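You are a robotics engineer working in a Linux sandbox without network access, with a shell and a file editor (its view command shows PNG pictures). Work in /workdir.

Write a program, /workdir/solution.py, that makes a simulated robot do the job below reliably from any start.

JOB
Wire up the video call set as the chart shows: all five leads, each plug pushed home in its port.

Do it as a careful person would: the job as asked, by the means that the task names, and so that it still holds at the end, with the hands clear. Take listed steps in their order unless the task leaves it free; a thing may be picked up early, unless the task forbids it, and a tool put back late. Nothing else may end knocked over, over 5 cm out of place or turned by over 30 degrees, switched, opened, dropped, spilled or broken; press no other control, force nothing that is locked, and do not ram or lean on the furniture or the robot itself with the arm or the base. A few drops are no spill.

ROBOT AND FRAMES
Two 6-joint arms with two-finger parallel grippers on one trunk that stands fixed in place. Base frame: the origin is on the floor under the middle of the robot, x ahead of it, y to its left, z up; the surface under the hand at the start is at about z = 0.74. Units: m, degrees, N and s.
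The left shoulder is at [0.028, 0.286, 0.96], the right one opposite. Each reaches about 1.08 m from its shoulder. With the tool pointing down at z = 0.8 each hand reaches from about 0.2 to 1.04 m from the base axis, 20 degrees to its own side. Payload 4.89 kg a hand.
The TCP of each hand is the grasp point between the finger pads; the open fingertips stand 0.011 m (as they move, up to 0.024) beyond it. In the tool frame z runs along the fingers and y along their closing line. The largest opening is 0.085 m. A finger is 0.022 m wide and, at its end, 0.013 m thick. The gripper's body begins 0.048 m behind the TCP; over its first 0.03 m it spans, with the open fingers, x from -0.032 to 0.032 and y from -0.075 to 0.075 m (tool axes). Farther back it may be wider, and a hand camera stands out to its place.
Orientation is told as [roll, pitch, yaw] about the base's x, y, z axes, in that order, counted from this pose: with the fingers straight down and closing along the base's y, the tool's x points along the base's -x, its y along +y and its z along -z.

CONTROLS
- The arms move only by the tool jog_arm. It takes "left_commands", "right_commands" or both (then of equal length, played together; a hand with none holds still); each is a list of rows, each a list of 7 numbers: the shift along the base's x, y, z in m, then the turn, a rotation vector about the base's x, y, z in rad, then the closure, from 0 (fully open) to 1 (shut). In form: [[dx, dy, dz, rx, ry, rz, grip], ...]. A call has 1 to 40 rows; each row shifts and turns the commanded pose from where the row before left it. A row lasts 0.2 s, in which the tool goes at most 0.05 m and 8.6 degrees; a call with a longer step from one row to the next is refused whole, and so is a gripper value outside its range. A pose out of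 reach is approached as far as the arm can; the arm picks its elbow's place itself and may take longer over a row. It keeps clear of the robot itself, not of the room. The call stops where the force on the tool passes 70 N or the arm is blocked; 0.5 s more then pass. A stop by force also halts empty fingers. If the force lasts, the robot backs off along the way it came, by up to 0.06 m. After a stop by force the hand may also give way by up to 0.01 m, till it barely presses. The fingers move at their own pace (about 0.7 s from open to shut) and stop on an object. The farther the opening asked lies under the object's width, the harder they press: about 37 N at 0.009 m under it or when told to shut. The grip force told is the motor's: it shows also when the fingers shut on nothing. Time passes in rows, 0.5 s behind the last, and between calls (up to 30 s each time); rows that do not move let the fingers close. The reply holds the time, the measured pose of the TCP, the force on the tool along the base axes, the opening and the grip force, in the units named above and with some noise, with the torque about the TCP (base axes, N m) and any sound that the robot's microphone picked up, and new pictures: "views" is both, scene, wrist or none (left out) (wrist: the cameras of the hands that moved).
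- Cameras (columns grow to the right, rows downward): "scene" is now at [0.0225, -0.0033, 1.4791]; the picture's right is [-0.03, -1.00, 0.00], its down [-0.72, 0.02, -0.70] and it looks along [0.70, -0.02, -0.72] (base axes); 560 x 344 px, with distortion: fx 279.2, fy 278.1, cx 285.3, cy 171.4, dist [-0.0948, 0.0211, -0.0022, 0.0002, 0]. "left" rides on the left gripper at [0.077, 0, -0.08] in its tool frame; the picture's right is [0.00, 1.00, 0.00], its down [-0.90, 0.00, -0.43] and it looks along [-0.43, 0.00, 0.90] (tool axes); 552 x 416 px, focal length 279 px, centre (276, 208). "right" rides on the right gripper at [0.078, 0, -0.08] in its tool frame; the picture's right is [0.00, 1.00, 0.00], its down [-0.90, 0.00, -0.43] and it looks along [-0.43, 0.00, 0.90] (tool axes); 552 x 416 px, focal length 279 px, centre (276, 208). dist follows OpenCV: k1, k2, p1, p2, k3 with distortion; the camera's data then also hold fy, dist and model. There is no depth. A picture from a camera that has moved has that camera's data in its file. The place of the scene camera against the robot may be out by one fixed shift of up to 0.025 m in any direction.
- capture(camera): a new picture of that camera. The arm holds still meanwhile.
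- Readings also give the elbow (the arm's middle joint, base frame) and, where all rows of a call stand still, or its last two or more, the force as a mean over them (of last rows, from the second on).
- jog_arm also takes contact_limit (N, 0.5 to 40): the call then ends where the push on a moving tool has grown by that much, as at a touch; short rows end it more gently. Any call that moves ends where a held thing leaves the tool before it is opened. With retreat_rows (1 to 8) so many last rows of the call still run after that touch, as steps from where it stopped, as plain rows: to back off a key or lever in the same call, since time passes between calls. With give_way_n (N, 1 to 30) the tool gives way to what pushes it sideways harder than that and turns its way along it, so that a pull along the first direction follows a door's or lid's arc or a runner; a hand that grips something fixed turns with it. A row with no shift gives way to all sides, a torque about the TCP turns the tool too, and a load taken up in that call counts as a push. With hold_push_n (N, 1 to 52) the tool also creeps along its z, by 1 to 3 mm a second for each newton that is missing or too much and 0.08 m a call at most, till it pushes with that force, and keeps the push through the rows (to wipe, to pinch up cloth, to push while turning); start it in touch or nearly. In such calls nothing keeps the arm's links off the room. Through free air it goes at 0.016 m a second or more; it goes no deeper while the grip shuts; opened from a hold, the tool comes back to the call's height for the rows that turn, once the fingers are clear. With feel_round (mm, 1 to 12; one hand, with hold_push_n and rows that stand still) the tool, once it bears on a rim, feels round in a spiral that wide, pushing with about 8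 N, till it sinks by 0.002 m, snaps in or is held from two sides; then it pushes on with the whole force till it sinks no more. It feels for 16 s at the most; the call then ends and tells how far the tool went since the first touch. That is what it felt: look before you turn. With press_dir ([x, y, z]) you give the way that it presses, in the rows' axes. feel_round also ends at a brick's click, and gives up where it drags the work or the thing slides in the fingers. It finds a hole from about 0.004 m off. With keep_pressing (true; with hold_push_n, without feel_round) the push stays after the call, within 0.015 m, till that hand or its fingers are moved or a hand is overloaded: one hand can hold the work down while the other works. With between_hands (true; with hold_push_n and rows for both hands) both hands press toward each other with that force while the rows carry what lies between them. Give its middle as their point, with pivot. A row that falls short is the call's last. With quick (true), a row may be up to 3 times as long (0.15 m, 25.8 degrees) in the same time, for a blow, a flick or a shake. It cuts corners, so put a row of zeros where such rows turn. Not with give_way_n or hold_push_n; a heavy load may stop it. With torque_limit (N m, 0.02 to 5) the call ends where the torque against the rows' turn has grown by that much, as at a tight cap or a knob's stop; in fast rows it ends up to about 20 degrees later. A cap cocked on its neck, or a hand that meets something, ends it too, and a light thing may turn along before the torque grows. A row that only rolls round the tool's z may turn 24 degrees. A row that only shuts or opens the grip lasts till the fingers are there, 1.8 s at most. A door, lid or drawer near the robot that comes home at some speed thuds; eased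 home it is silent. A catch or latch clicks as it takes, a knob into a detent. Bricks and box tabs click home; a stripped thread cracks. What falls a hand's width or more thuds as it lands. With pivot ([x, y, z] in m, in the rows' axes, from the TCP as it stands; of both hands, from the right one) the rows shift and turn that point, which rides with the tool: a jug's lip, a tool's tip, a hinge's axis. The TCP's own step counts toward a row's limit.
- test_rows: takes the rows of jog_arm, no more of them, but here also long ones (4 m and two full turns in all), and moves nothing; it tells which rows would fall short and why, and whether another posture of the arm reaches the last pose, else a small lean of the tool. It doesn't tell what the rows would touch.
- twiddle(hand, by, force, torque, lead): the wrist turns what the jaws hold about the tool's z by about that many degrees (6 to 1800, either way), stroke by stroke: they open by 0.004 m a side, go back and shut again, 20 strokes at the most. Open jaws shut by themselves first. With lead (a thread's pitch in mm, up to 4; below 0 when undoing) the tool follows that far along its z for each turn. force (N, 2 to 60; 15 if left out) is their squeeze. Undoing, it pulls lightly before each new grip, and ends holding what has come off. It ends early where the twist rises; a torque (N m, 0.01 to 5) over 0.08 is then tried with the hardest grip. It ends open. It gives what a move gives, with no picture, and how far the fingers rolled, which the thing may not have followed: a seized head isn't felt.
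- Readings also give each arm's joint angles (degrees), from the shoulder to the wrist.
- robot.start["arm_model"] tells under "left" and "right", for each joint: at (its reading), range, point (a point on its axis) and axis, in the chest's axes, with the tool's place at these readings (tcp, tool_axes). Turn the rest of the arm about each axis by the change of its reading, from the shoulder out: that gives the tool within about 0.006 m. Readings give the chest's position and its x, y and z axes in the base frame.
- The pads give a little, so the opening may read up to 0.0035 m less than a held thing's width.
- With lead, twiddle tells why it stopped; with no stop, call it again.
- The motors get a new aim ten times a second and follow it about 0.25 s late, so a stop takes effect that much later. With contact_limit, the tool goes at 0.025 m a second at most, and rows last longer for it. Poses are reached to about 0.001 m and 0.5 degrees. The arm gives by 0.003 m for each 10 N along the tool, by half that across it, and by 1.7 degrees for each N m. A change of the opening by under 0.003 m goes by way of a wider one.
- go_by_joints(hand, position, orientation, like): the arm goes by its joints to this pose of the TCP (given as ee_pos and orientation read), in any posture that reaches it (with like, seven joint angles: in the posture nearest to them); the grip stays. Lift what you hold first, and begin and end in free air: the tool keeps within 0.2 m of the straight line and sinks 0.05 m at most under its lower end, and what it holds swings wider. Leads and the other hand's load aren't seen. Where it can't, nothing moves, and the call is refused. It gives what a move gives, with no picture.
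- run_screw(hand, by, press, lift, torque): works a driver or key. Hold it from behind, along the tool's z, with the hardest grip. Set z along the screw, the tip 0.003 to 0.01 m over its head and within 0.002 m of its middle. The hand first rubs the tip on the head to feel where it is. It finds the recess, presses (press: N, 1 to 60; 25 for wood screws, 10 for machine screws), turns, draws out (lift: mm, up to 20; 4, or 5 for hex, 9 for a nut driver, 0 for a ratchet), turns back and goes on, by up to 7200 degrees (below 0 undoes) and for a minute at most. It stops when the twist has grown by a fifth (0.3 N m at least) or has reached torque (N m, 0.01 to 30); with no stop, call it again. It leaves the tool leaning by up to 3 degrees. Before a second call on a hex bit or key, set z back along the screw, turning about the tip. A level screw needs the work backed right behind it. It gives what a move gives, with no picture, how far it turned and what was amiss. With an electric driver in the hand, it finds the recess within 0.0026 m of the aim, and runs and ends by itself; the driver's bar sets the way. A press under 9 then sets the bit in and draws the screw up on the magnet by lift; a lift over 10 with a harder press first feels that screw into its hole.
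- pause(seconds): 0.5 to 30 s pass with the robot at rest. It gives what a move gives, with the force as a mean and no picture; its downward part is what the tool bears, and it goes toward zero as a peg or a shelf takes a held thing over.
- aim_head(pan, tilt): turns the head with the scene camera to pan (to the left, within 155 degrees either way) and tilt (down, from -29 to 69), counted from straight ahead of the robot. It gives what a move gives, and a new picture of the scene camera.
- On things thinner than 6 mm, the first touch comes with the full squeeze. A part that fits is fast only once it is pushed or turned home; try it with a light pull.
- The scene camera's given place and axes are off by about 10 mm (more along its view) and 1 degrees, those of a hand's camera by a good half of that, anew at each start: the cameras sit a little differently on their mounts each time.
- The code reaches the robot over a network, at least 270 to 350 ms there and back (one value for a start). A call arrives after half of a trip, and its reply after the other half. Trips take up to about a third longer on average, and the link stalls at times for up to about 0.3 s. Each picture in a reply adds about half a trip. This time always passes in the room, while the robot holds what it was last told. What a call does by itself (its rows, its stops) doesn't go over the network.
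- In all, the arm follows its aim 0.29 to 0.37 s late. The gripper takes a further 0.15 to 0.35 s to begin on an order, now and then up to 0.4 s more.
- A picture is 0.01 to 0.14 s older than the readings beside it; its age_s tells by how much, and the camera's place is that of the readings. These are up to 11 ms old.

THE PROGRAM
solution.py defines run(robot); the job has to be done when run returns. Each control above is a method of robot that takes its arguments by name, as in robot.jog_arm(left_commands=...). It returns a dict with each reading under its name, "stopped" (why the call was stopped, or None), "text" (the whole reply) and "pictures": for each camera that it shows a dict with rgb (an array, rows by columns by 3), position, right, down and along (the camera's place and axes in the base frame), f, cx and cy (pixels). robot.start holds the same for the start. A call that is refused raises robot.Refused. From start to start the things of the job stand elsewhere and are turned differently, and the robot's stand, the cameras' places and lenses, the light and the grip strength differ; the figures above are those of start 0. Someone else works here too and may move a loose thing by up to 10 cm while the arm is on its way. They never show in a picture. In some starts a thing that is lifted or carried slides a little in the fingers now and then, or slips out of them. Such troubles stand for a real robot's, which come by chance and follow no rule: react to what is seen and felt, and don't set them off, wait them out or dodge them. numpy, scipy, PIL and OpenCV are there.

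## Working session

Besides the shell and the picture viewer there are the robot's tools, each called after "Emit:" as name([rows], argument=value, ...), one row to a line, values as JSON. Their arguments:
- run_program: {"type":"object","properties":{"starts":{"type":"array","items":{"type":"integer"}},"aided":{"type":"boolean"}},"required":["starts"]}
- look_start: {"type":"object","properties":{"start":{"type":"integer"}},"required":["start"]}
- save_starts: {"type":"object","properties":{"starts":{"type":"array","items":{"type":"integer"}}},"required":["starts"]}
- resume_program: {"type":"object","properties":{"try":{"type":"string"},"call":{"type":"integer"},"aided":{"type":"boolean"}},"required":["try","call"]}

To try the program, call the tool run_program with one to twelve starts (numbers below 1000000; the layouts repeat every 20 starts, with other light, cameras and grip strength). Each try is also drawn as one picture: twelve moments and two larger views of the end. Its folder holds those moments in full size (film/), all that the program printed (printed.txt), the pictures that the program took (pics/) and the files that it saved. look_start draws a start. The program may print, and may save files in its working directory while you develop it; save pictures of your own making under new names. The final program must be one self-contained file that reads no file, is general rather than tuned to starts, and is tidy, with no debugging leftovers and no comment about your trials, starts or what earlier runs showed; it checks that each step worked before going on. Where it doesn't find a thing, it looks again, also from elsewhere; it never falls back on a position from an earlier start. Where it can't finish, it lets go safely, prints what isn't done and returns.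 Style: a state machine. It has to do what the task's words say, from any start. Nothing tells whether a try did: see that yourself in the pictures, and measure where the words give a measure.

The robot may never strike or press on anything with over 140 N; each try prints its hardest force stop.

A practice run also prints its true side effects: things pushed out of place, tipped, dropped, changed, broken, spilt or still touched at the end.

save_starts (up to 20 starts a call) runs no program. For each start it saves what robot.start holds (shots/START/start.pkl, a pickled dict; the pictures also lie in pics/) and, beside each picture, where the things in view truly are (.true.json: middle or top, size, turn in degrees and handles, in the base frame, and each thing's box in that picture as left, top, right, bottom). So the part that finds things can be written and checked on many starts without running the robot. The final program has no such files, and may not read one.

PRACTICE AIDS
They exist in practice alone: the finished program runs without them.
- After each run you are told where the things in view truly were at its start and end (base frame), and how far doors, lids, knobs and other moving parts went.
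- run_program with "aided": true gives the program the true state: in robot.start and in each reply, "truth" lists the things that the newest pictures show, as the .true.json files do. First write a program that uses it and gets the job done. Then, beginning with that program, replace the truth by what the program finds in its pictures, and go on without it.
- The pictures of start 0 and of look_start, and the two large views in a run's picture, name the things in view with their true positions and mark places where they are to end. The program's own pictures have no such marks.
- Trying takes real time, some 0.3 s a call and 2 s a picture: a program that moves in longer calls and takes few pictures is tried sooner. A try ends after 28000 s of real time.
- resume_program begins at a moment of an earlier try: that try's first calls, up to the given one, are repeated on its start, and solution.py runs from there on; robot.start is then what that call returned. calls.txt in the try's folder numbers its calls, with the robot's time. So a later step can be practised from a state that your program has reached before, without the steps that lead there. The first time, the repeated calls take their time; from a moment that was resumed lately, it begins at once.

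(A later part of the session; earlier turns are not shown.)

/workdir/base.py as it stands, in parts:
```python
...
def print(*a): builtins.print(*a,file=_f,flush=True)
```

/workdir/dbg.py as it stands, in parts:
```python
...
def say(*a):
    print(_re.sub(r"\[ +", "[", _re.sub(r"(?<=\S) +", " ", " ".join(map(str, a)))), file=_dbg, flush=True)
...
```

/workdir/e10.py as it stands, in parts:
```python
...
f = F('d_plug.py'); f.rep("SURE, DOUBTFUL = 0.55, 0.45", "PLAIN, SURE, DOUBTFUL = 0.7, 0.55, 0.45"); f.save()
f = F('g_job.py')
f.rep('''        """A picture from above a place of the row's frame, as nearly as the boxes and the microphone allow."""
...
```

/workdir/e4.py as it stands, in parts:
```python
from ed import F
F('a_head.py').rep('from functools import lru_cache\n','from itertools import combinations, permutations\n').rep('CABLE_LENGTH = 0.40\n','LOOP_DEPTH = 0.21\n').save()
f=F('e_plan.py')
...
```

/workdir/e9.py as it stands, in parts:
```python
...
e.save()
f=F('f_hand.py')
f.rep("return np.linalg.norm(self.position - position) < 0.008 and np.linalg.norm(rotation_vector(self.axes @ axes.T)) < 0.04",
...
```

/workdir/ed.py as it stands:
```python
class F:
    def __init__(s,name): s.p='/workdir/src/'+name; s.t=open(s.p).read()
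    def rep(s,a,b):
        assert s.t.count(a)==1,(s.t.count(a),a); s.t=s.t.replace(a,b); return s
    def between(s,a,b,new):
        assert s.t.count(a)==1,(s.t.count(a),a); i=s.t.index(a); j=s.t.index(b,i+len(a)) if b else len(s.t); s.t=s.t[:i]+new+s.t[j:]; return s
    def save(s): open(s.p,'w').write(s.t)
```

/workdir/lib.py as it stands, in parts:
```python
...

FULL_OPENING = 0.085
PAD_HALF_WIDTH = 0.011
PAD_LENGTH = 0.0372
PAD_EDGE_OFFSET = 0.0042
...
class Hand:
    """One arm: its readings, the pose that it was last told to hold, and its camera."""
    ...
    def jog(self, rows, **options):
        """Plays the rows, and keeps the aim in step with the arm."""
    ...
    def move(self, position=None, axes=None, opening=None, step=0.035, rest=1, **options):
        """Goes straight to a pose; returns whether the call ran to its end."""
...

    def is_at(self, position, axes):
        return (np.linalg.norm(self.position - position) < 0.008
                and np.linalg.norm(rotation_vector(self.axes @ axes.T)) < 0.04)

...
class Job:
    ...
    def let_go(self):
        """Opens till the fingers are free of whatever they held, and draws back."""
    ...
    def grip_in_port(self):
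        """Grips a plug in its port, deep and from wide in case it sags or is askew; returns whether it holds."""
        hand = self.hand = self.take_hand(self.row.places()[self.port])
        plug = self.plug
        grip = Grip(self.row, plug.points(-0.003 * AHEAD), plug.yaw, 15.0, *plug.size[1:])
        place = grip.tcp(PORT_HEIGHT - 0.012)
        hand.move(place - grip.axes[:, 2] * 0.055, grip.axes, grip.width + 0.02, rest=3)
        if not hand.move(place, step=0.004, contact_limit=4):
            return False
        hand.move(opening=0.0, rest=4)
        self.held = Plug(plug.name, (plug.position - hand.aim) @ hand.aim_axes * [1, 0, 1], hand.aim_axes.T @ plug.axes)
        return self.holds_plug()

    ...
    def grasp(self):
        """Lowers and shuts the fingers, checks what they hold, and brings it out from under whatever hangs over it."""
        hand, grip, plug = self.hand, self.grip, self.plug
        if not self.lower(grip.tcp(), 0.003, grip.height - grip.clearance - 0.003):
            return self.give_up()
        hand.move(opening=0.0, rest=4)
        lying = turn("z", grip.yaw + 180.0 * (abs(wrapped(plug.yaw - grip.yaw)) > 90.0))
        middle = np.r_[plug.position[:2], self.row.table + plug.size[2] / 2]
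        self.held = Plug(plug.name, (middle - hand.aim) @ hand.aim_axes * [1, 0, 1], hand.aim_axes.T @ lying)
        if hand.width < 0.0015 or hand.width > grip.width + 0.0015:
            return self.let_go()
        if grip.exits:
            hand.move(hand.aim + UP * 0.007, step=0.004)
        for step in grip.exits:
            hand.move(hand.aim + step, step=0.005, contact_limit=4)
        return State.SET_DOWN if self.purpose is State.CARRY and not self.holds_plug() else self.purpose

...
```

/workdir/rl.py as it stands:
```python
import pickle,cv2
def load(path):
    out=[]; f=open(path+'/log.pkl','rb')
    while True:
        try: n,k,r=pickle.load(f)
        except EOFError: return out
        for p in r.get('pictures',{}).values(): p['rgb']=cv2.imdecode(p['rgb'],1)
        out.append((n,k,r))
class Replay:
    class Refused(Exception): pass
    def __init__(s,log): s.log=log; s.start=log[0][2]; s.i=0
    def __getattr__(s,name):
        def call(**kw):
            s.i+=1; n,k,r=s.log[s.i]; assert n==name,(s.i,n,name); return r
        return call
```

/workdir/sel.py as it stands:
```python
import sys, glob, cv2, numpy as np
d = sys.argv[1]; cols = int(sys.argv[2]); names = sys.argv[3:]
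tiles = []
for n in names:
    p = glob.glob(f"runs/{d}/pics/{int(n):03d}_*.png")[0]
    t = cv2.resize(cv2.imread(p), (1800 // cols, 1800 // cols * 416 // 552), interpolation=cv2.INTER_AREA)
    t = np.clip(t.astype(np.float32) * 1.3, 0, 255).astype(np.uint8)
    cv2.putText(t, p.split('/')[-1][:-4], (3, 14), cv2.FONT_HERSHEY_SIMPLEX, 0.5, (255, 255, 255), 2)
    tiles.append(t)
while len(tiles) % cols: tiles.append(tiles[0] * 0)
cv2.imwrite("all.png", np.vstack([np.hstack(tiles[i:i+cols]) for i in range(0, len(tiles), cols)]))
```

View /workdir/runs/035_start20553/film.png

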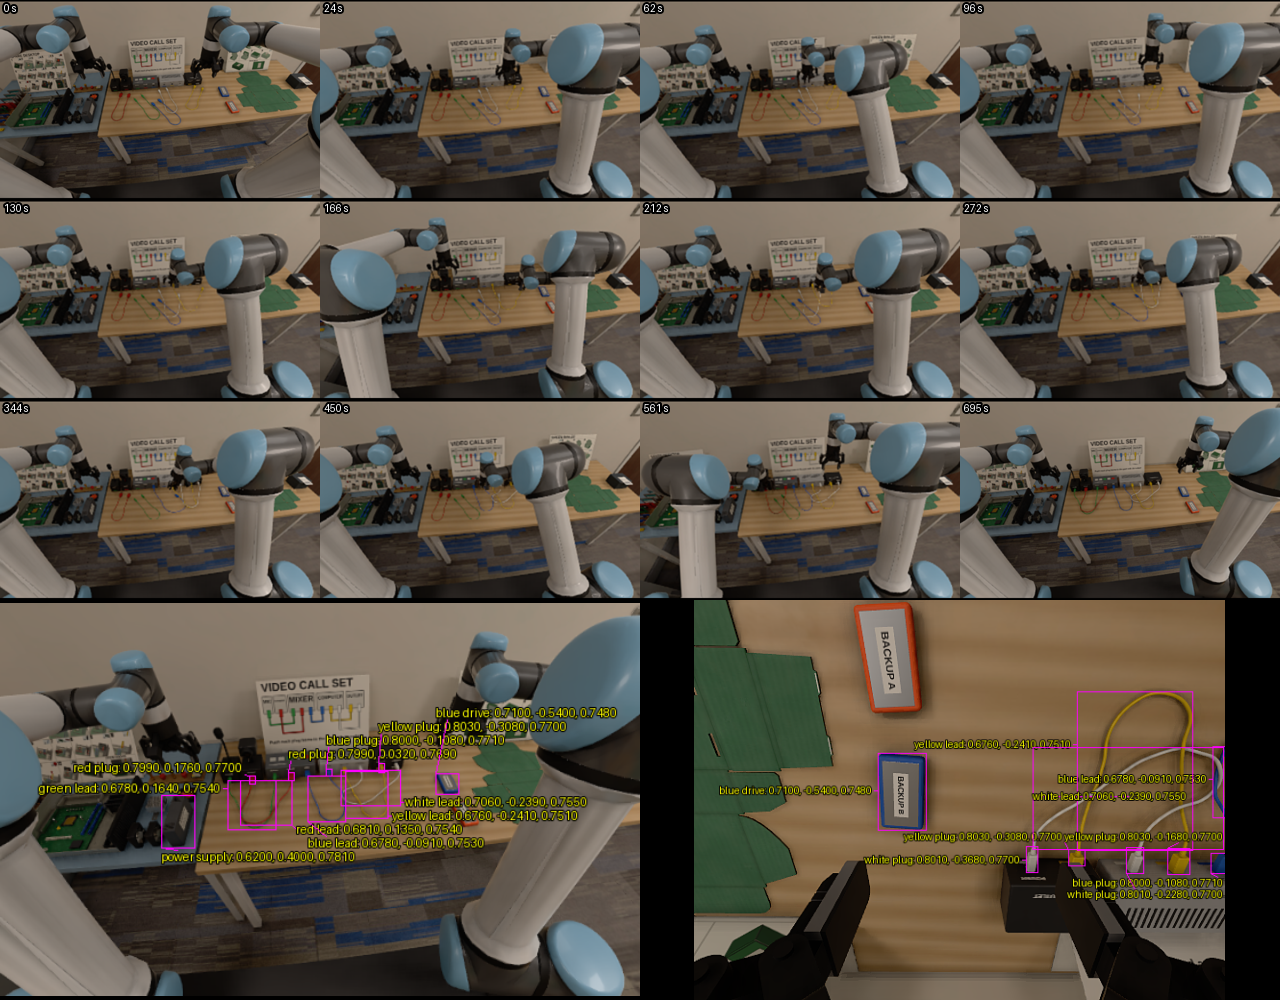

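```bash
cd /workdir && python3 sel.py 035_start20553 3 153 172 178 188 193 199 214 220 223; sed -n 141,178p runs/035_start20553/calls.txt | tr '\n' ';'; grep -n "70 N\|force on the tool passe\|over the limit" -r runs/*/dbg.txt | cut -c1-220 | head; ls runs | grep -E "start173|^027"
```

```text
141 343.7 s jog_arm;142 347.4 s jog_arm;143 349.7 s jog_arm;144 351.9 s jog_arm;145 352.1 s capture;146 354.0 s jog_arm;147 355.3 s jog_arm;148 357.0 s jog_arm;149 358.4 s jog_arm;150 360.5 s jog_arm;151 362.4 s jog_arm;152 363.7 s jog_arm;153 366.0 s jog_arm;154 366.3 s capture;155 369.0 s jog_arm;156 369.3 s capture;157 373.6 s jog_arm;158 375.7 s jog_arm;159 376.0 s capture;160 379.1 s jog_arm;161 382.8 s jog_arm;162 385.1 s jog_arm;163 387.4 s jog_arm;164 387.7 s capture;165 389.5 s jog_arm;166 390.8 s jog_arm;167 392.5 s jog_arm;168 395.0 s jog_arm;169 396.5 s jog_arm;170 398.6 s jog_arm;171 403.8 s jog_arm;172 405.9 s jog_arm;173 409.6 s jog_arm;174 411.9 s jog_arm;175 413.8 s jog_arm;176 415.5 s jog_arm;177 417.8 s jog_arm;178 418.1 s capture;runs/013_start6/dbg.txt:80:  #120 shut F [-0.4  0.7  2.4] w11.2 g32 stops so far: 1, the hardest at 70 N stopped in row 1 (left hand): the force on the tool passed its limit at 70 N (the readings are from after the 
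runs/013_start6/dbg.txt:83:  #122 lift F [-0.6 -0.2 -0.3] w11.2 g32 stops so far: 1, the hardest at 70 N
runs/013_start6/dbg.txt:86:  #124 carry F [-0.3  0.2  0.7] w11.2 g32 stops so far: 1, the hardest at 70 N
runs/013_start6/dbg.txt:91:  #129 push 1.1 F [-1.8 -2.5 -0.3] w11.2 g31 heard: snap stops so far: 1, the hardest at 70 N stopped in row 14 (left hand): the force on the tool changed by as much as was asked; the commanded
runs/013_start6/dbg.txt:97:  #140 down F [ 0.1  0.  -0.3] w21.1 g0 stops so far: 1, the hardest at 70 N
runs/013_start6/dbg.txt:98:  #141 shut F [-0.1 -0.2  0. ] w11.1 g32 stops so far: 1, the hardest at 70 N
runs/013_start6/dbg.txt:101:  #143 lift F [-0.4  0.3  0. ] w11.1 g32 stops so far: 1, the hardest at 70 N
runs/013_start6/dbg.txt:104:  #145 carry F [-0.2 -0.3  0.1] w11.0 g32 stops so far: 1, the hardest at 70 N
runs/013_start6/dbg.txt:109:  #150 push -1.0 F [-0.8  0.  -0.9] w11.0 g32 stops so far: 1, the hardest at 70 N stopped in row 14 (left hand): the force on the tool changed by as much as was asked; the commanded pose now 
runs/013_start6/dbg.txt:115:  #163 down F [ 0.7 -0.3  0.3] w25.2 g0 stops so far: 1, the hardest at 70 N
026_start173
027_start113
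```

View /workdir/all.png

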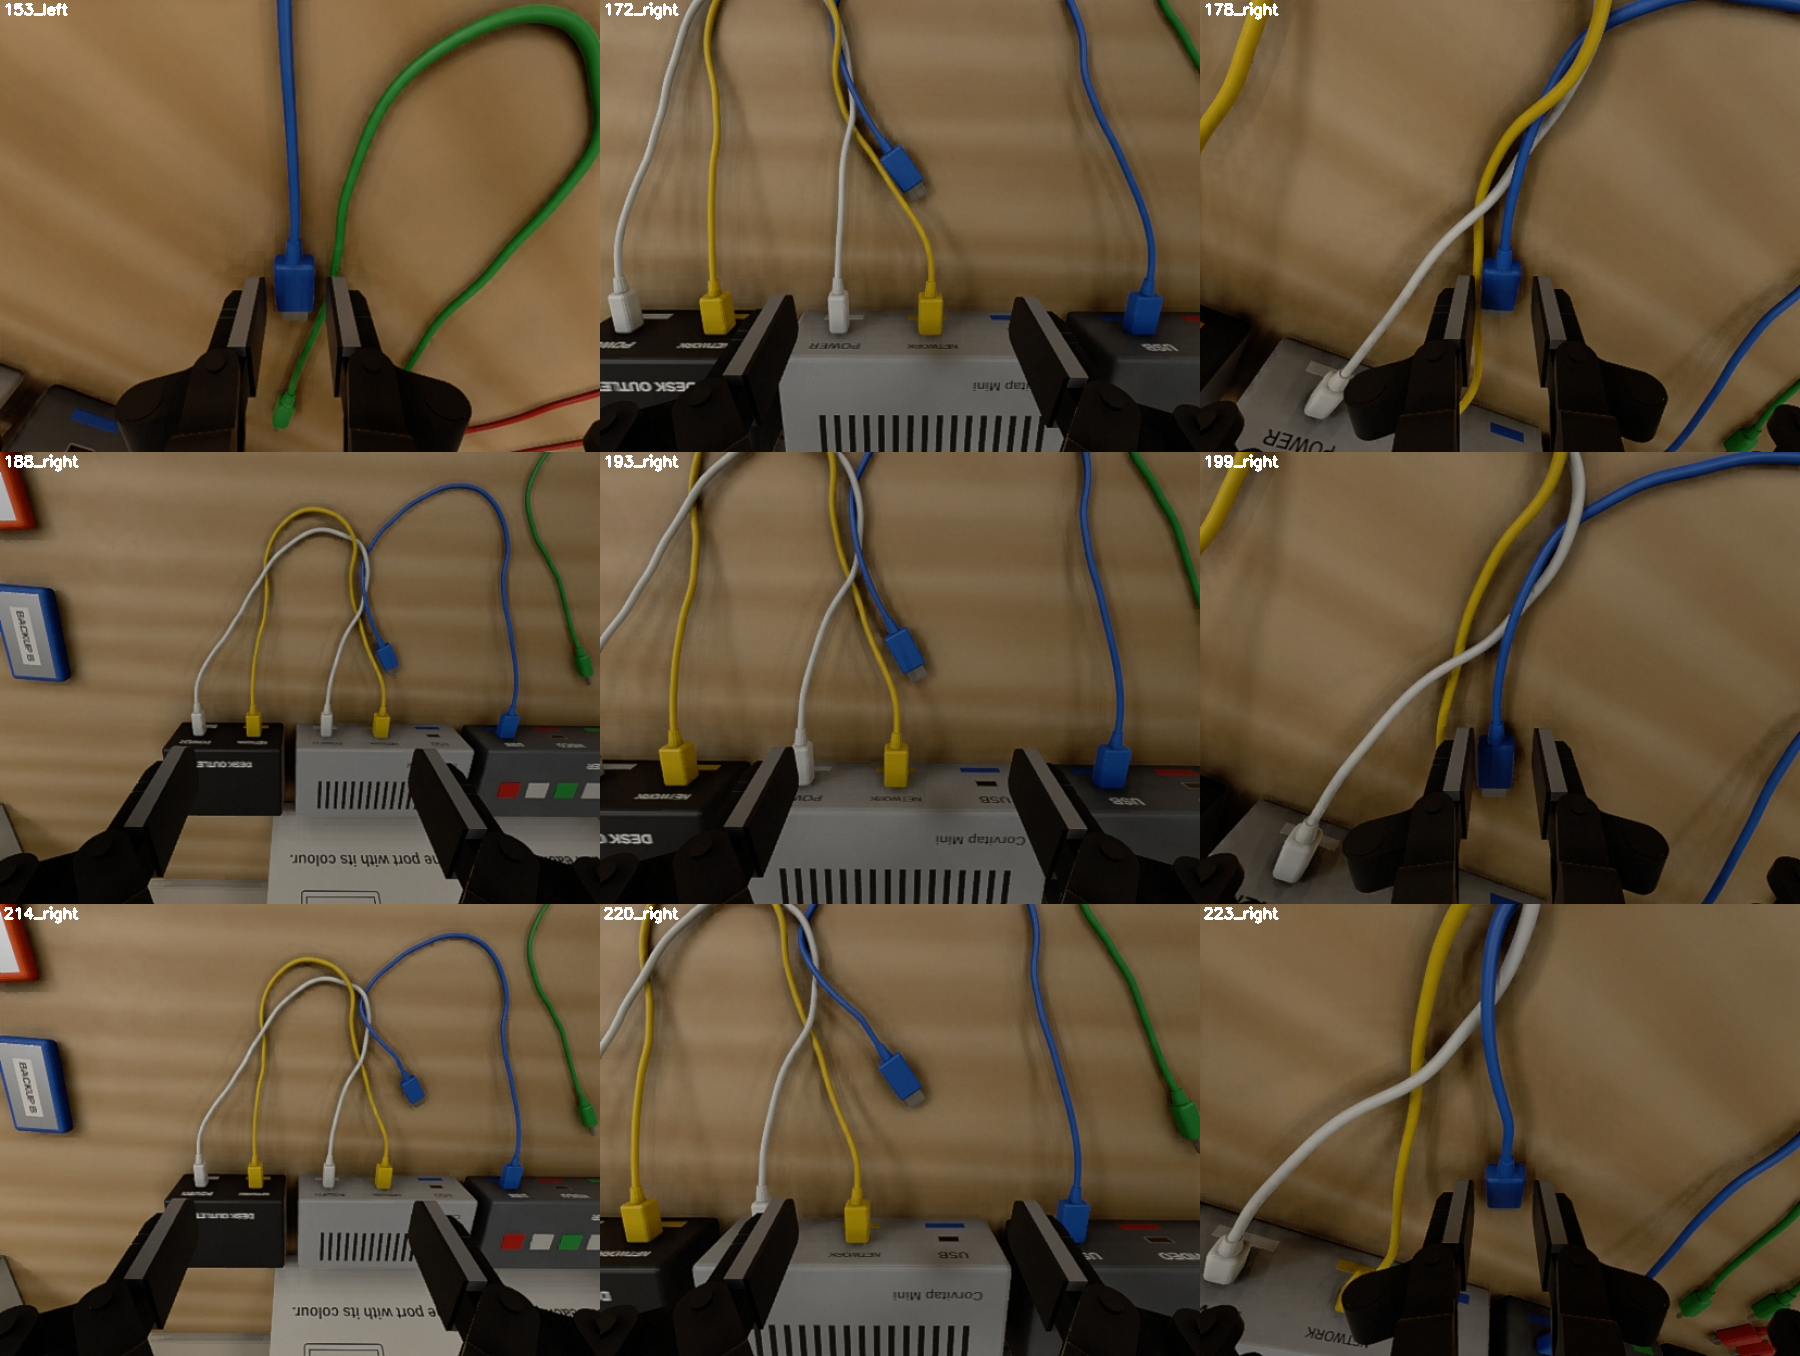

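```bash
cd /workdir && grep -h -B4 -A1 "passed its limit" runs/013_start6/dbg.txt runs/026_start173/dbg.txt runs/027_start113/dbg.txt 2>/dev/null | cut -c1-260; grep -l "passed its limit" runs/*/dbg.txt; cat > solution.py <<'EOF'
import numpy as np
def run(robot):
    s = robot.start
    def show(r): print({k: np.round(r[k], 4).tolist() for k in r if k.startswith('right_') and 'joint' not in k and 'elbow' not in k}, r['stopped'])
    show(s)
    robot.capture(camera='right')
    r = robot.jog_arm(right_commands=[[0.0] * 6 + [1.0]] * 5); show(r); print(r['text'][-500:])
    robot.capture(camera='right')
EOF
```

```text
== green
  #114 found [636.9  51.7 745.4] y-33 p-0 r14 q0.92 (true [ 0.2  0.5 -0.4] y-1 t90 h11) [602.2   4.  745.4] y-28 p0 r2 q0.66 (true [ 1.4 -0.4 -0.4] y-5 t90 h11) 
  #117 close 2 [635.7  52.1 745.4] y-33 p0 r5 q0.97 (true [ 1.3  0.9 -0.4] y-1 t90 h11) [636.5  51.6 744.2] y-33 p4 r7 q0.89 (true [0.4 0.9 0.7] y-1 t90 h11) 
  #119 down F [-0.2  0.2  0.5] w20.9 g0
  #120 shut F [-0.4  0.7  2.4] w11.2 g32 stops so far: 1, the hardest at 70 N stopped in row 1 (left hand): the force on the tool passed its limit at 70 N (the readings are from after the 
   held shut [ 2.8  -0.22  0.11] [-0.04 -2.29  0.39] 0.91
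--
release #132-133 -> OVERVIEW 
overview #134-137 -> INSPECT seated 46789 | 0 g[-108 176] y31 q1.04; 1 r[-44 285] y-12 q1.04; 2 g[-76 125] y32 q1.05; 3 r[-57 226] y-13 q1.02; 5 b[-104 -115] y37 q1.02 
inspect #138-140 -> APPROACH port 5 r b[-106 -115] y38 q1.05 try 1 CARRY tilt 8 yaw 38 shift -2 clr 4.5 entry [-8. 20.] 
approach #141-147 -> GRASP 
     #149 [-104.6 -125.1 31.4] F [-2.3 0.5 3.5] w17.3 stopped in row 1 (right hand): the force on the tool passed its limit at 70 N (the reading
grasp #148-151 -> CARRY w17.3 g31 
runs/013_start6/dbg.txt
runs/016_start6/dbg.txt
runs/016_start7/dbg.txt
runs/026_start173/dbg.txt
```

Emit:
resume_program(try="035_start20553", call=148)

```text
start 20553: the program ran to its end; ended at 357 s after 3 calls; force stops 0; side effects: vs blue lead b is still touched; vs yellow lead is still touched; picture: runs/036_start20553/film.png
truly, at the start (base frame, m): green lead middle [0.612, 0.016, 0.742]; green plug middle [0.709, 0.109, 0.745], turned -59.0 degrees; green plug middle [0.74, 0.058, 0.745], turned -59.0 degrees; red lead middle [0.636, 0.214, 0.742]; red plug middle [0.769, 0.216, 0.745], turned -102.0 degrees; red plug middle [0.756, 0.158, 0.745], turned -102.0 degrees; blue lead middle [0.558, -0.109, 0.743]; blue plug middle [0.652, -0.014, 0.745], turned -57.0 degrees; blue plug middle [0.68, -0.061, 0.746], turned -56.0 degrees; yellow lead middle [0.661, -0.299, 0.742]; yellow plug middle [0.789, -0.34, 0.746], turned -120.0 degrees; yellow plug middle [0.759, -0.392, 0.746], turned -120.0 degrees; white lead middle [0.654, -0.122, 0.743]; white plug middle [0.773, -0.067, 0.746], turned -76.0 degrees; white plug middle [0.787, -0.125, 0.746], turned -78.0 degrees; power supply middle [0.62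, 0.4, 0.781], turned 0.0 degrees
truly, at the end (base frame, m): green lead middle [0.612, 0.016, 0.742]; green plug middle [0.709, 0.109, 0.745], turned -59.0 degrees; green plug middle [0.74, 0.058, 0.745], turned -59.0 degrees; red lead middle [0.636, 0.214, 0.742]; red plug middle [0.769, 0.216, 0.745], turned -102.0 degrees; red plug middle [0.756, 0.158, 0.745], turned -102.0 degrees; blue lead middle [0.577, -0.165, 0.743]; blue plug middle [0.651, -0.015, 0.745], turned -39.0 degrees; blue plug middle [0.712, -0.188, 0.745], turned -63.0 degrees; yellow lead middle [0.68, -0.254, 0.752]; yellow plug middle [0.803, -0.168, 0.77], turned -90.0 degrees; white lead middle [0.676, -0.281, 0.753]; white plug middle [0.799, -0.228, 0.77], turned -90.0 degrees; white plug middle [0.801, -0.368, 0.77], turned -90.0 degrees; power supply middle [0.62, 0.4, 0.781], turned 0.0 degrees; orange fan middle [0.765, 0.415, 0.749], turned -90.0 degrees
{'right_ee_pos': [0.7091, -0.1909, 0.7748], 'right_orientation': [0.2, -8.1, 35.5], 'right_contact_force': [0.7, 0.9, 1.0], 'right_ft_torque': [0.05, 0.02, 0.0], 'right_gripper_width': 0.0253, 'right_finger_force': 0.2} stopped in row 4 (right hand): the force on the tool changed by as much as was asked; the commanded pose now lies on the row's line, as far along as the tool got
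{'right_ee_pos': [0.7089, -0.1909, 0.775], 'right_orientation': [0.2, -8.2, 35.5], 'right_contact_force': [-0.3, 0.0, -0.7], 'right_mean force': [-0.42, 0.05, 0.66], 'right_ft_torque': [-0.01, -0.01, 0.01], 'right_gripper_width': 0.0001, 'right_finger_force': 19.1} None
ght_orientation: [0.2, -8.2, 35.5]
right_contact_force: [-0.3, 0.0, -0.7]
right_mean force: [-0.42, 0.05, 0.66]
right_ft_torque: [-0.01, -0.01, 0.01]
right_gripper_width: 0.0001
right_finger_force: 19.1
right_joint angles: [6.7, 39.9, 0.0, 96.4, 143.4, 85.9, -28.6]
right_elbow: [0.329, -0.3791, 1.2852]
right joints allow a turn about the tool's z of: [200.0, -140.0]
chest position: [-0.0005, 0.0, 0.9612]
chest axes: [[1.0, 0.0, 0.0], [0.0, 1.0, 0.0], [0.0, 0.0, 1.0]]
head pan, tilt: [-5.4, 47.3]
```

```bash
cd /workdir && cp lib.py solution.py; ls runs/036*/pics | tail -8
```

```text
184_right.json
184_right.png
186_right.json
186_right.png
```

```bash
cd /workdir && grep -h -B4 -A2 "passed its limit" runs/016_start6/dbg.txt runs/016_start7/dbg.txt | cut -c1-200; cat > t_stop.py <<'EOF'
import rl, numpy as np, cv2
np.set_printoptions(precision=1, suppress=True, linewidth=200)
tiles = []
for d in ('013_start6', '016_start6', '016_start7', '026_start173'):
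    log = rl.load('runs/' + d)
    for i, (n, k, r) in enumerate(log):
        if 'passed its limit' in str(r.get('stopped')):
            h = 'left' if 'left_commands' in k else 'right'
            print(d, i, r['stopped'][:330])
            for j in range(i - 2, i + 2):
                rr = log[j][2]
                print('   ', j, log[j][0], np.array(rr[h + '_ee_pos']) * 1e3, rr[h + '_orientation'], rr[h + '_contact_force'], rr[h + '_gripper_width'], rr[h + '_finger_force'], round(rr['t'], 1))
            js = [j for j in range(i) if h in log[j][2].get('pictures', {})][-2:] + [j for j in range(i, len(log)) if h in log[j][2].get('pictures', {})][:1]
            for j in js:
                im = np.clip(log[j][2]['pictures'][h]['rgb'][..., ::-1] * 1.4, 0, 255).astype(np.uint8)[100:400, 126:426]
                im = cv2.resize(im, None, fx=1.2, fy=1.2); cv2.putText(im, '%s %d' % (d, j), (3, 14), 0, 0.5, (255, 255, 255), 1); tiles.append(im)
cv2.imwrite('v/a.png', np.hstack([np.vstack(tiles[i:i + 3]) for i in range(0, len(tiles), 3)]))
EOF
python3 t_stop.py
```

```text
survey #3-22 -> OVERVIEW [765.3 -117.6 739.8 0. ] (cpu 13.8)
overview #23-26 -> INSPECT seated | 0 g[-127 169] y-33 q1.00; 1 r[-93 325] y-20 q1.00; 2 g[-160 119] y-34 q1.00; 3 r[-114 269] y-20 q1.00; 4 b[-108 43] y-31 q1.00; 5 b[-139 -9] y-31 q0.97; 6 y[-87 -22
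     #27 [-54.1 307.9 125.8] F [-0.1 -0.4 -0.9] w85.3 stops so far: 1, the hardest at 70 N stopped in row 7 (left hand): the force on the tool passed its limit at 70 N (the readings
inspect #27-28 -> APPROACH port 1 l r[-92 326] y-21 q0.69 try 1 CARRY tilt 15 yaw -21 shift -2 clr 1.0 
     #29 [-100.2 328.4 101.9] F [-0.2 -0.4 0. ] w27.5 stops so far: 1, the hardest at 70 N
--
     #39 [-31.4 243.2 90.1] F [-0.6 0.5 0.5] w31.8 stops so far: 1, the hardest at 70 N
release #38-39 -> OVERVIEW 
     #40 [-100.6 189.1 239.1] F [-0.5 -0.1 -0.2] w85.1 stops so far: 1, the hardest at 70 N
     #42 [-99.2 -190.5 234.9] F [0. 0.3 -0.4] w85.4 stops so far: 1, the hardest at 70 N
     #44 [-54.8 305.4 122.7] F [-5.5 -2.6 4.9] w85.1 stops so far: 2, the hardest at 70 N stopped in row 7 (left hand): the force on the tool passed its limit at 70 N (the readings
     #46 [-162.3 319.6 110.8] F [0. 0.9 0.8] w85.1 stops so far: 2, the hardest at 70 N
     #48 [-49.7 191.8 108.3] F [0.2 0.3 -0.6] w85.1 stops so far: 2, the hardest at 70 N
--
     #256 [-98. -190.6 236.5] F [-0.9 1. 0.1] w85.0 stops so far: 2, the hardest at 70 N
     #258 [-99.6 189.1 237.4] F [-0.3 0.5 -0.7] w85.3 stops so far: 2, the hardest at 70 N
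     #260 [-49.4 189.2 110.8] F [-0.8 -0.5 0.5] w85.3 stops so far: 2, the hardest at 70 N
     #262 [-159.4 187.9 110.3] F [0.2 0.2 0.7] w85.3 stops so far: 2, the hardest at 70 N
     #264 [-59.7 307.7 110. ] F [-0.4 -0.4 0.6] w85.3 stops so far: 3, the hardest at 70 N stopped in row 6 (left hand): the force on the tool passed its limit at 70 N (the readings
     #266 [-161.9 318.2 110. ] F [0.2 -0.2 0. ] w85.3 stops so far: 3, the hardest at 70 N
     #268 [-160.5 -399.6 241.4] F [-0.1 -0.5 0.3] w85.0 stops so far: 3, the hardest at 70 N
--
     #147 [-22.1 100.6 52.2] F [-2.5 0.3 1.6] w20.0 heard: snap stopped in row 13 (left hand): the force on the tool changed by as much as was asked; the 
insert #147-147 -> RELEASE at [1.2 0.5 0.7] 
release #148-149 -> OVERVIEW 
overview #150-153 -> INSPECT seated 2345679 | 0 g[-119 197] y1 q1.00; 1 r[-47 335] y30 q1.00; 8 y[-85 -315] y-36 q1.00 
     #154 [-54.7 320.2 122.9] F [0.1 -0.5 0.7] w85.3 stops so far: 1, the hardest at 70 N stopped in row 7 (left hand): the force on the tool passed its limit at 70 N (the readings
inspect #154-155 -> APPROACH port 1 l r[-47 335] y30 q1.00 try 1 CARRY tilt 15 yaw 30 shift -2 clr 1.0 
     #156 [-54.9 331.5 102.1] F [-0.4 -0.7 0.5] w27.9 stops so far: 1, the hardest at 70 N
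013_start6 120 stopped in row 1 (left hand): the force on the tool passed its limit at 70 N (the readings are from after the stop); the commanded pose is now the measured one
    118 jog_arm [629.1  57.4 783. ] [0.0, -15.0, -33.5] [0.2, 0.5, 0.0] 0.0209 0.1 207.7
    119 jog_arm [628.7  56.5 766.7] [0.0, -15.0, -33.5] [-0.2, 0.2, 0.5] 0.0209 0.0 209.7
    120 jog_arm [630.5  57.4 769.7] [0.2, -15.2, -33.3] [-1.7, 0.8, 2.2] 0.0112 31.8 211.2Traceback (most recent call last):
  File "/workdir/t_stop.py", line 12, in <module>
    print('   ', j, log[j][0], np.array(rr[h + '_ee_pos']) * 1e3, rr[h + '_orientation'], rr[h + '_contact_force'], rr[h + '_gripper_width'], rr[h + '_finger_force'], round(rr['t'], 1))
                                        ~~^^^^^^^^^^^^^^^
KeyError: 'left_ee_pos'
```

View /workdir/v/a.png

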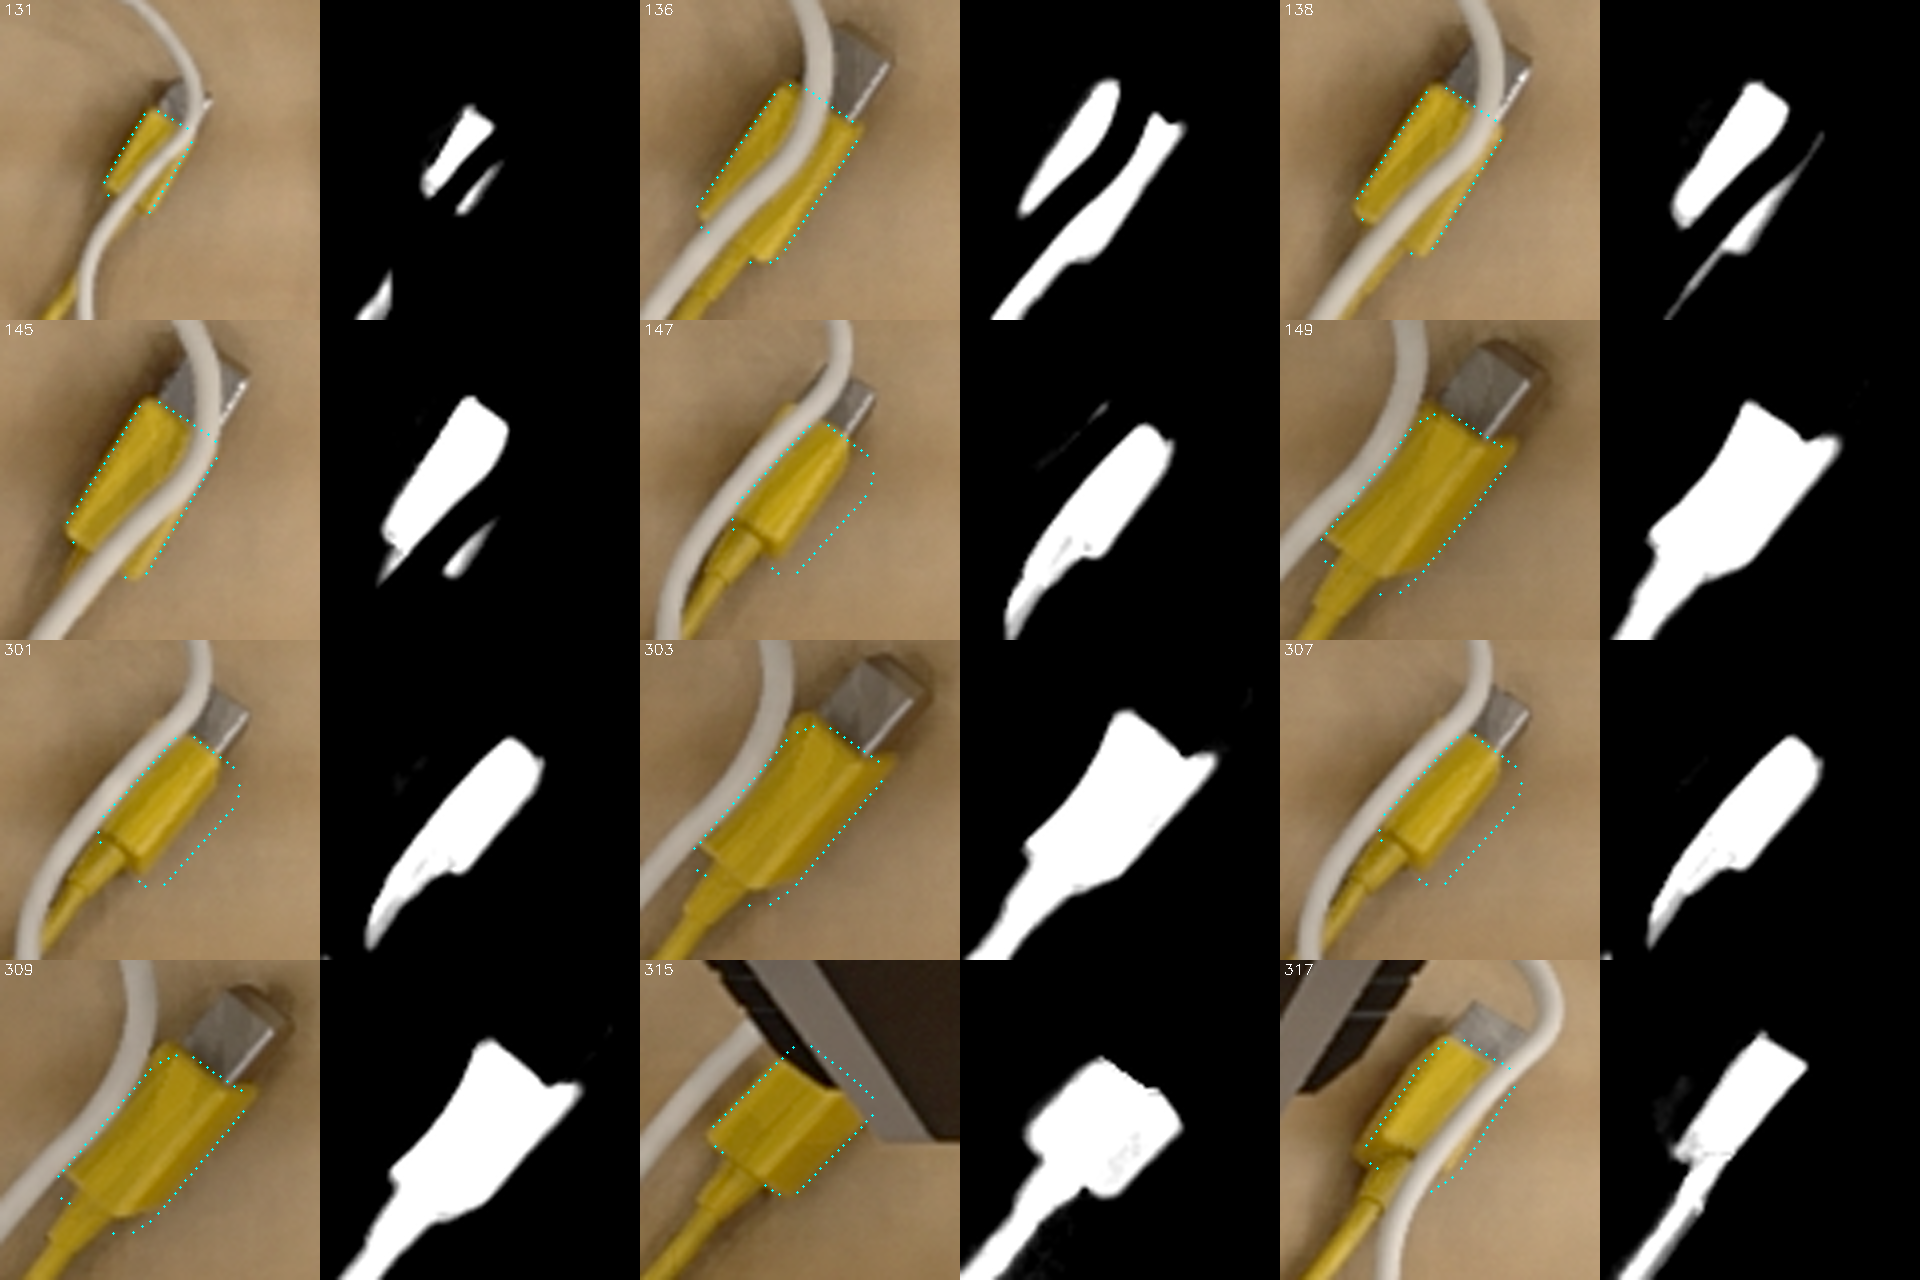

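```bash
cd /workdir && sed -i "s/('013_start6', '016_start6', '016_start7', '026_start173')/('013_start6', '026_start173')/; s/for j in range(i - 2, i + 2):/for j in [j for j in range(i - 4, i + 3) if log[j][0] == 'jog_arm']:/; s/np.hstack(\[np.vstack(tiles/np.vstack([np.hstack(tiles/" t_stop.py && python3 t_stop.py
```

```text
013_start6 120 stopped in row 1 (left hand): the force on the tool passed its limit at 70 N (the readings are from after the stop); the commanded pose is now the measured one
    116 jog_arm [629.4  57.4 804.5] [0.0, -14.9, -32.8] [0.5, -0.6, 0.5] 0.0498 0.0 205.0
    118 jog_arm [629.1  57.4 783. ] [0.0, -15.0, -33.5] [0.2, 0.5, 0.0] 0.0209 0.1 207.7
    119 jog_arm [628.7  56.5 766.7] [0.0, -15.0, -33.5] [-0.2, 0.2, 0.5] 0.0209 0.0 209.7
    120 jog_arm [630.5  57.4 769.7] [0.2, -15.2, -33.3] [-1.7, 0.8, 2.2] 0.0112 31.8 211.2
    122 jog_arm [631.   57.  820.4] [0.2, -15.2, -33.3] [-0.6, -0.2, -0.3] 0.0112 32.0 213.9
026_start173 149 stopped in row 1 (right hand): the force on the tool passed its limit at 70 N (the readings are from after the stop); the commanded pose is now the measured one
    146 jog_arm [ 704.7 -187.5  777.7] [0.0, -8.0, 37.8] [-0.7, 0.8, -0.6] 0.0253 0.0 347.6
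    147 jog_arm [ 710.5 -193.   778.2] [0.0, -8.0, 37.8] [-0.3, 0.4, -0.3] 0.0253 0.2 349.4
    148 jog_arm [ 710.9 -193.3  770. ] [0.0, -8.0, 37.8] [0.3, 1.1, 1.0] 0.0253 0.1 351.1
    149 jog_arm [ 710.7 -193.1  770.9] [0.0, -7.9, 37.8] [-2.3, 0.5, 3.5] 0.0173 30.7 352.5
    150 jog_arm [ 711.8 -194.4  776.1] [0.0, -7.9, 37.8] [-0.5, -0.4, -0.1] 0.0173 30.6 354.1
    151 jog_arm [ 705.  -173.7  777.8] [-0.1, -8.0, 37.8] [0.7, -0.7, -0.4] 0.0173 31.0 356.2
```

View /workdir/v/a.png

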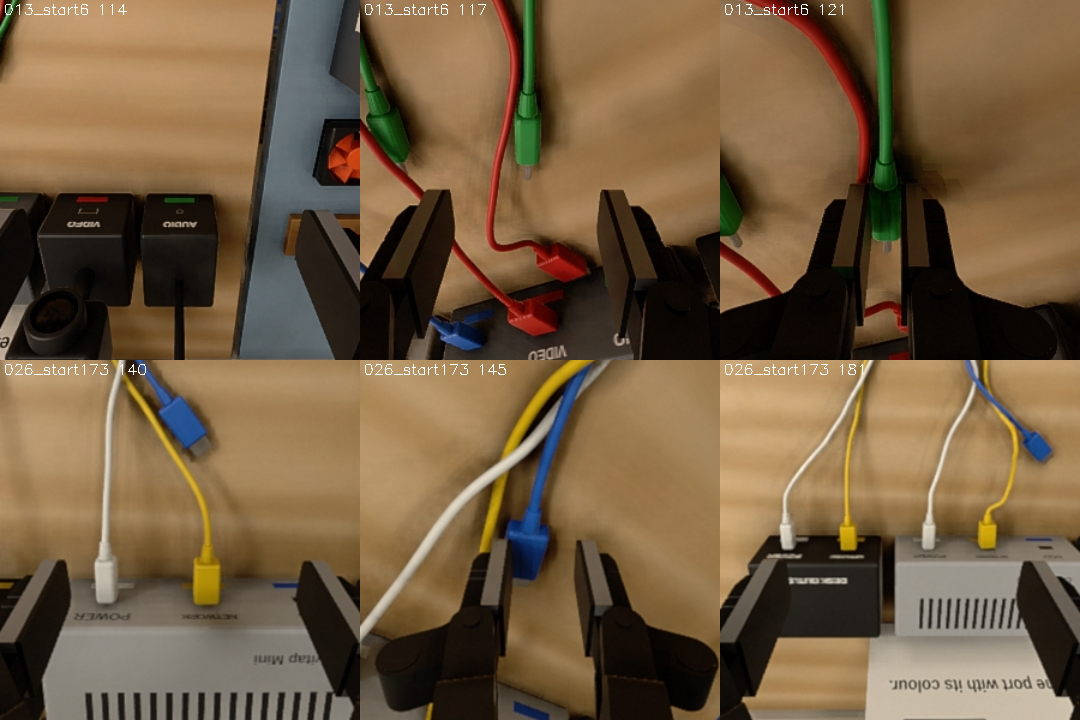

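```bash
cd /workdir && cat > e11.py <<'EOF'
from ed import F
f = F('a_head.py'); f.rep("FULL_OPENING = 0.085\n", "FULL_OPENING = 0.085\nFINGER_STEP = 0.0031\n"); f.save()
f = F('f_hand.py')
f.rep('''    def is_at(self, position, axes):
''', '''    def close_to(self, opening):
        """Closes in small steps, since a fast finger that rides up on a cable jolts the arm."""
        last = 1.0 - opening / FULL_OPENING
        count = max(int((last - self.grip) * FULL_OPENING / FINGER_STEP), 1)
        grips, self.grip = np.linspace(self.grip, last, count + 1)[1:], last
        self.jog([[0.0] * 6 + [grip] for grip in np.r_[np.repeat(grips, 2), last]])

    def take_hold(self, width):
        """Touches a thing of that width lightly, and squeezes only if nothing else is between the fingers with it."""
        self.close_to(width - 0.0016)
        if self.width < width + 0.0015:
            self.close_to(0.0)
        return self.grip == 1.0 and 0.0015 < self.width < width + 0.0015

    def is_at(self, position, axes):
''')
f.save()
f = F('g_job.py')
f.rep('''        if not hand.move(place, step=0.004, contact_limit=4):
            return False
        hand.move(opening=0.0, rest=4)
''', '''        if not hand.move(place, step=0.004, contact_limit=4):
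            return False
        hand.close_to(0.0)
''')
f.rep('''        hand.move(opening=0.0, rest=4)
        lying =''', '''        if not hand.take_hold(grip.width):
            return self.let_go()
        lying =''')
f.rep('''        if hand.width < 0.0015 or hand.width > grip.width + 0.0015:
            return self.let_go()
''', '')
f.save()
EOF
python3 e11.py && cat >> dbg.py <<'EOF'
_close = Hand.close_to
def _close2(h, opening):
    t0, z0 = SPY.last["t"], h.position[2]; _close(h, opening)
    say("   close #%d to %.1f: w%.1f g%.0f dz %.1f" % (SPY.n, opening * 1e3, h.width * 1e3, h.squeeze, (h.position[2] - z0) * 1e3), "F", h.force, "%.1fs" % (SPY.last["t"] - t0))
Hand.close_to = _close2
EOF
./build.sh; awk 'length>120' lib.py; python3 -m py_compile solution.py; grep -n "def grasp" -A 18 lib.py
```

```text
1255:    def grasp(self):
1256-        """Lowers and shuts the fingers, checks what they hold, and brings it out from under whatever hangs over it."""
1257-        hand, grip, plug = self.hand, self.grip, self.plug
1258-        if not self.lower(grip.tcp(), 0.003, grip.height - grip.clearance - 0.003):
1259-            return self.give_up()
1260-        if not hand.take_hold(grip.width):
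1261-            return self.let_go()
1262-        lying = turn("z", grip.yaw + 180.0 * (abs(wrapped(plug.yaw - grip.yaw)) > 90.0))
1263-        middle = np.r_[plug.position[:2], self.row.table + plug.size[2] / 2]
1264-        self.held = Plug(plug.name, (middle - hand.aim) @ hand.aim_axes * [1, 0, 1], hand.aim_axes.T @ lying)
1265-        if grip.exits:
1266-            hand.move(hand.aim + UP * 0.007, step=0.004)
1267-        for step in grip.exits:
1268-            hand.move(hand.aim + step, step=0.005, contact_limit=4)
1269-        return State.SET_DOWN if self.purpose is State.CARRY and not self.holds_plug() else self.purpose
1270-
1271-    def carry(self):
1272-        """Lifts the plug and brings it before its port."""
1273-        hand, ahead = self.hand, heading(self.row.yaw)
```

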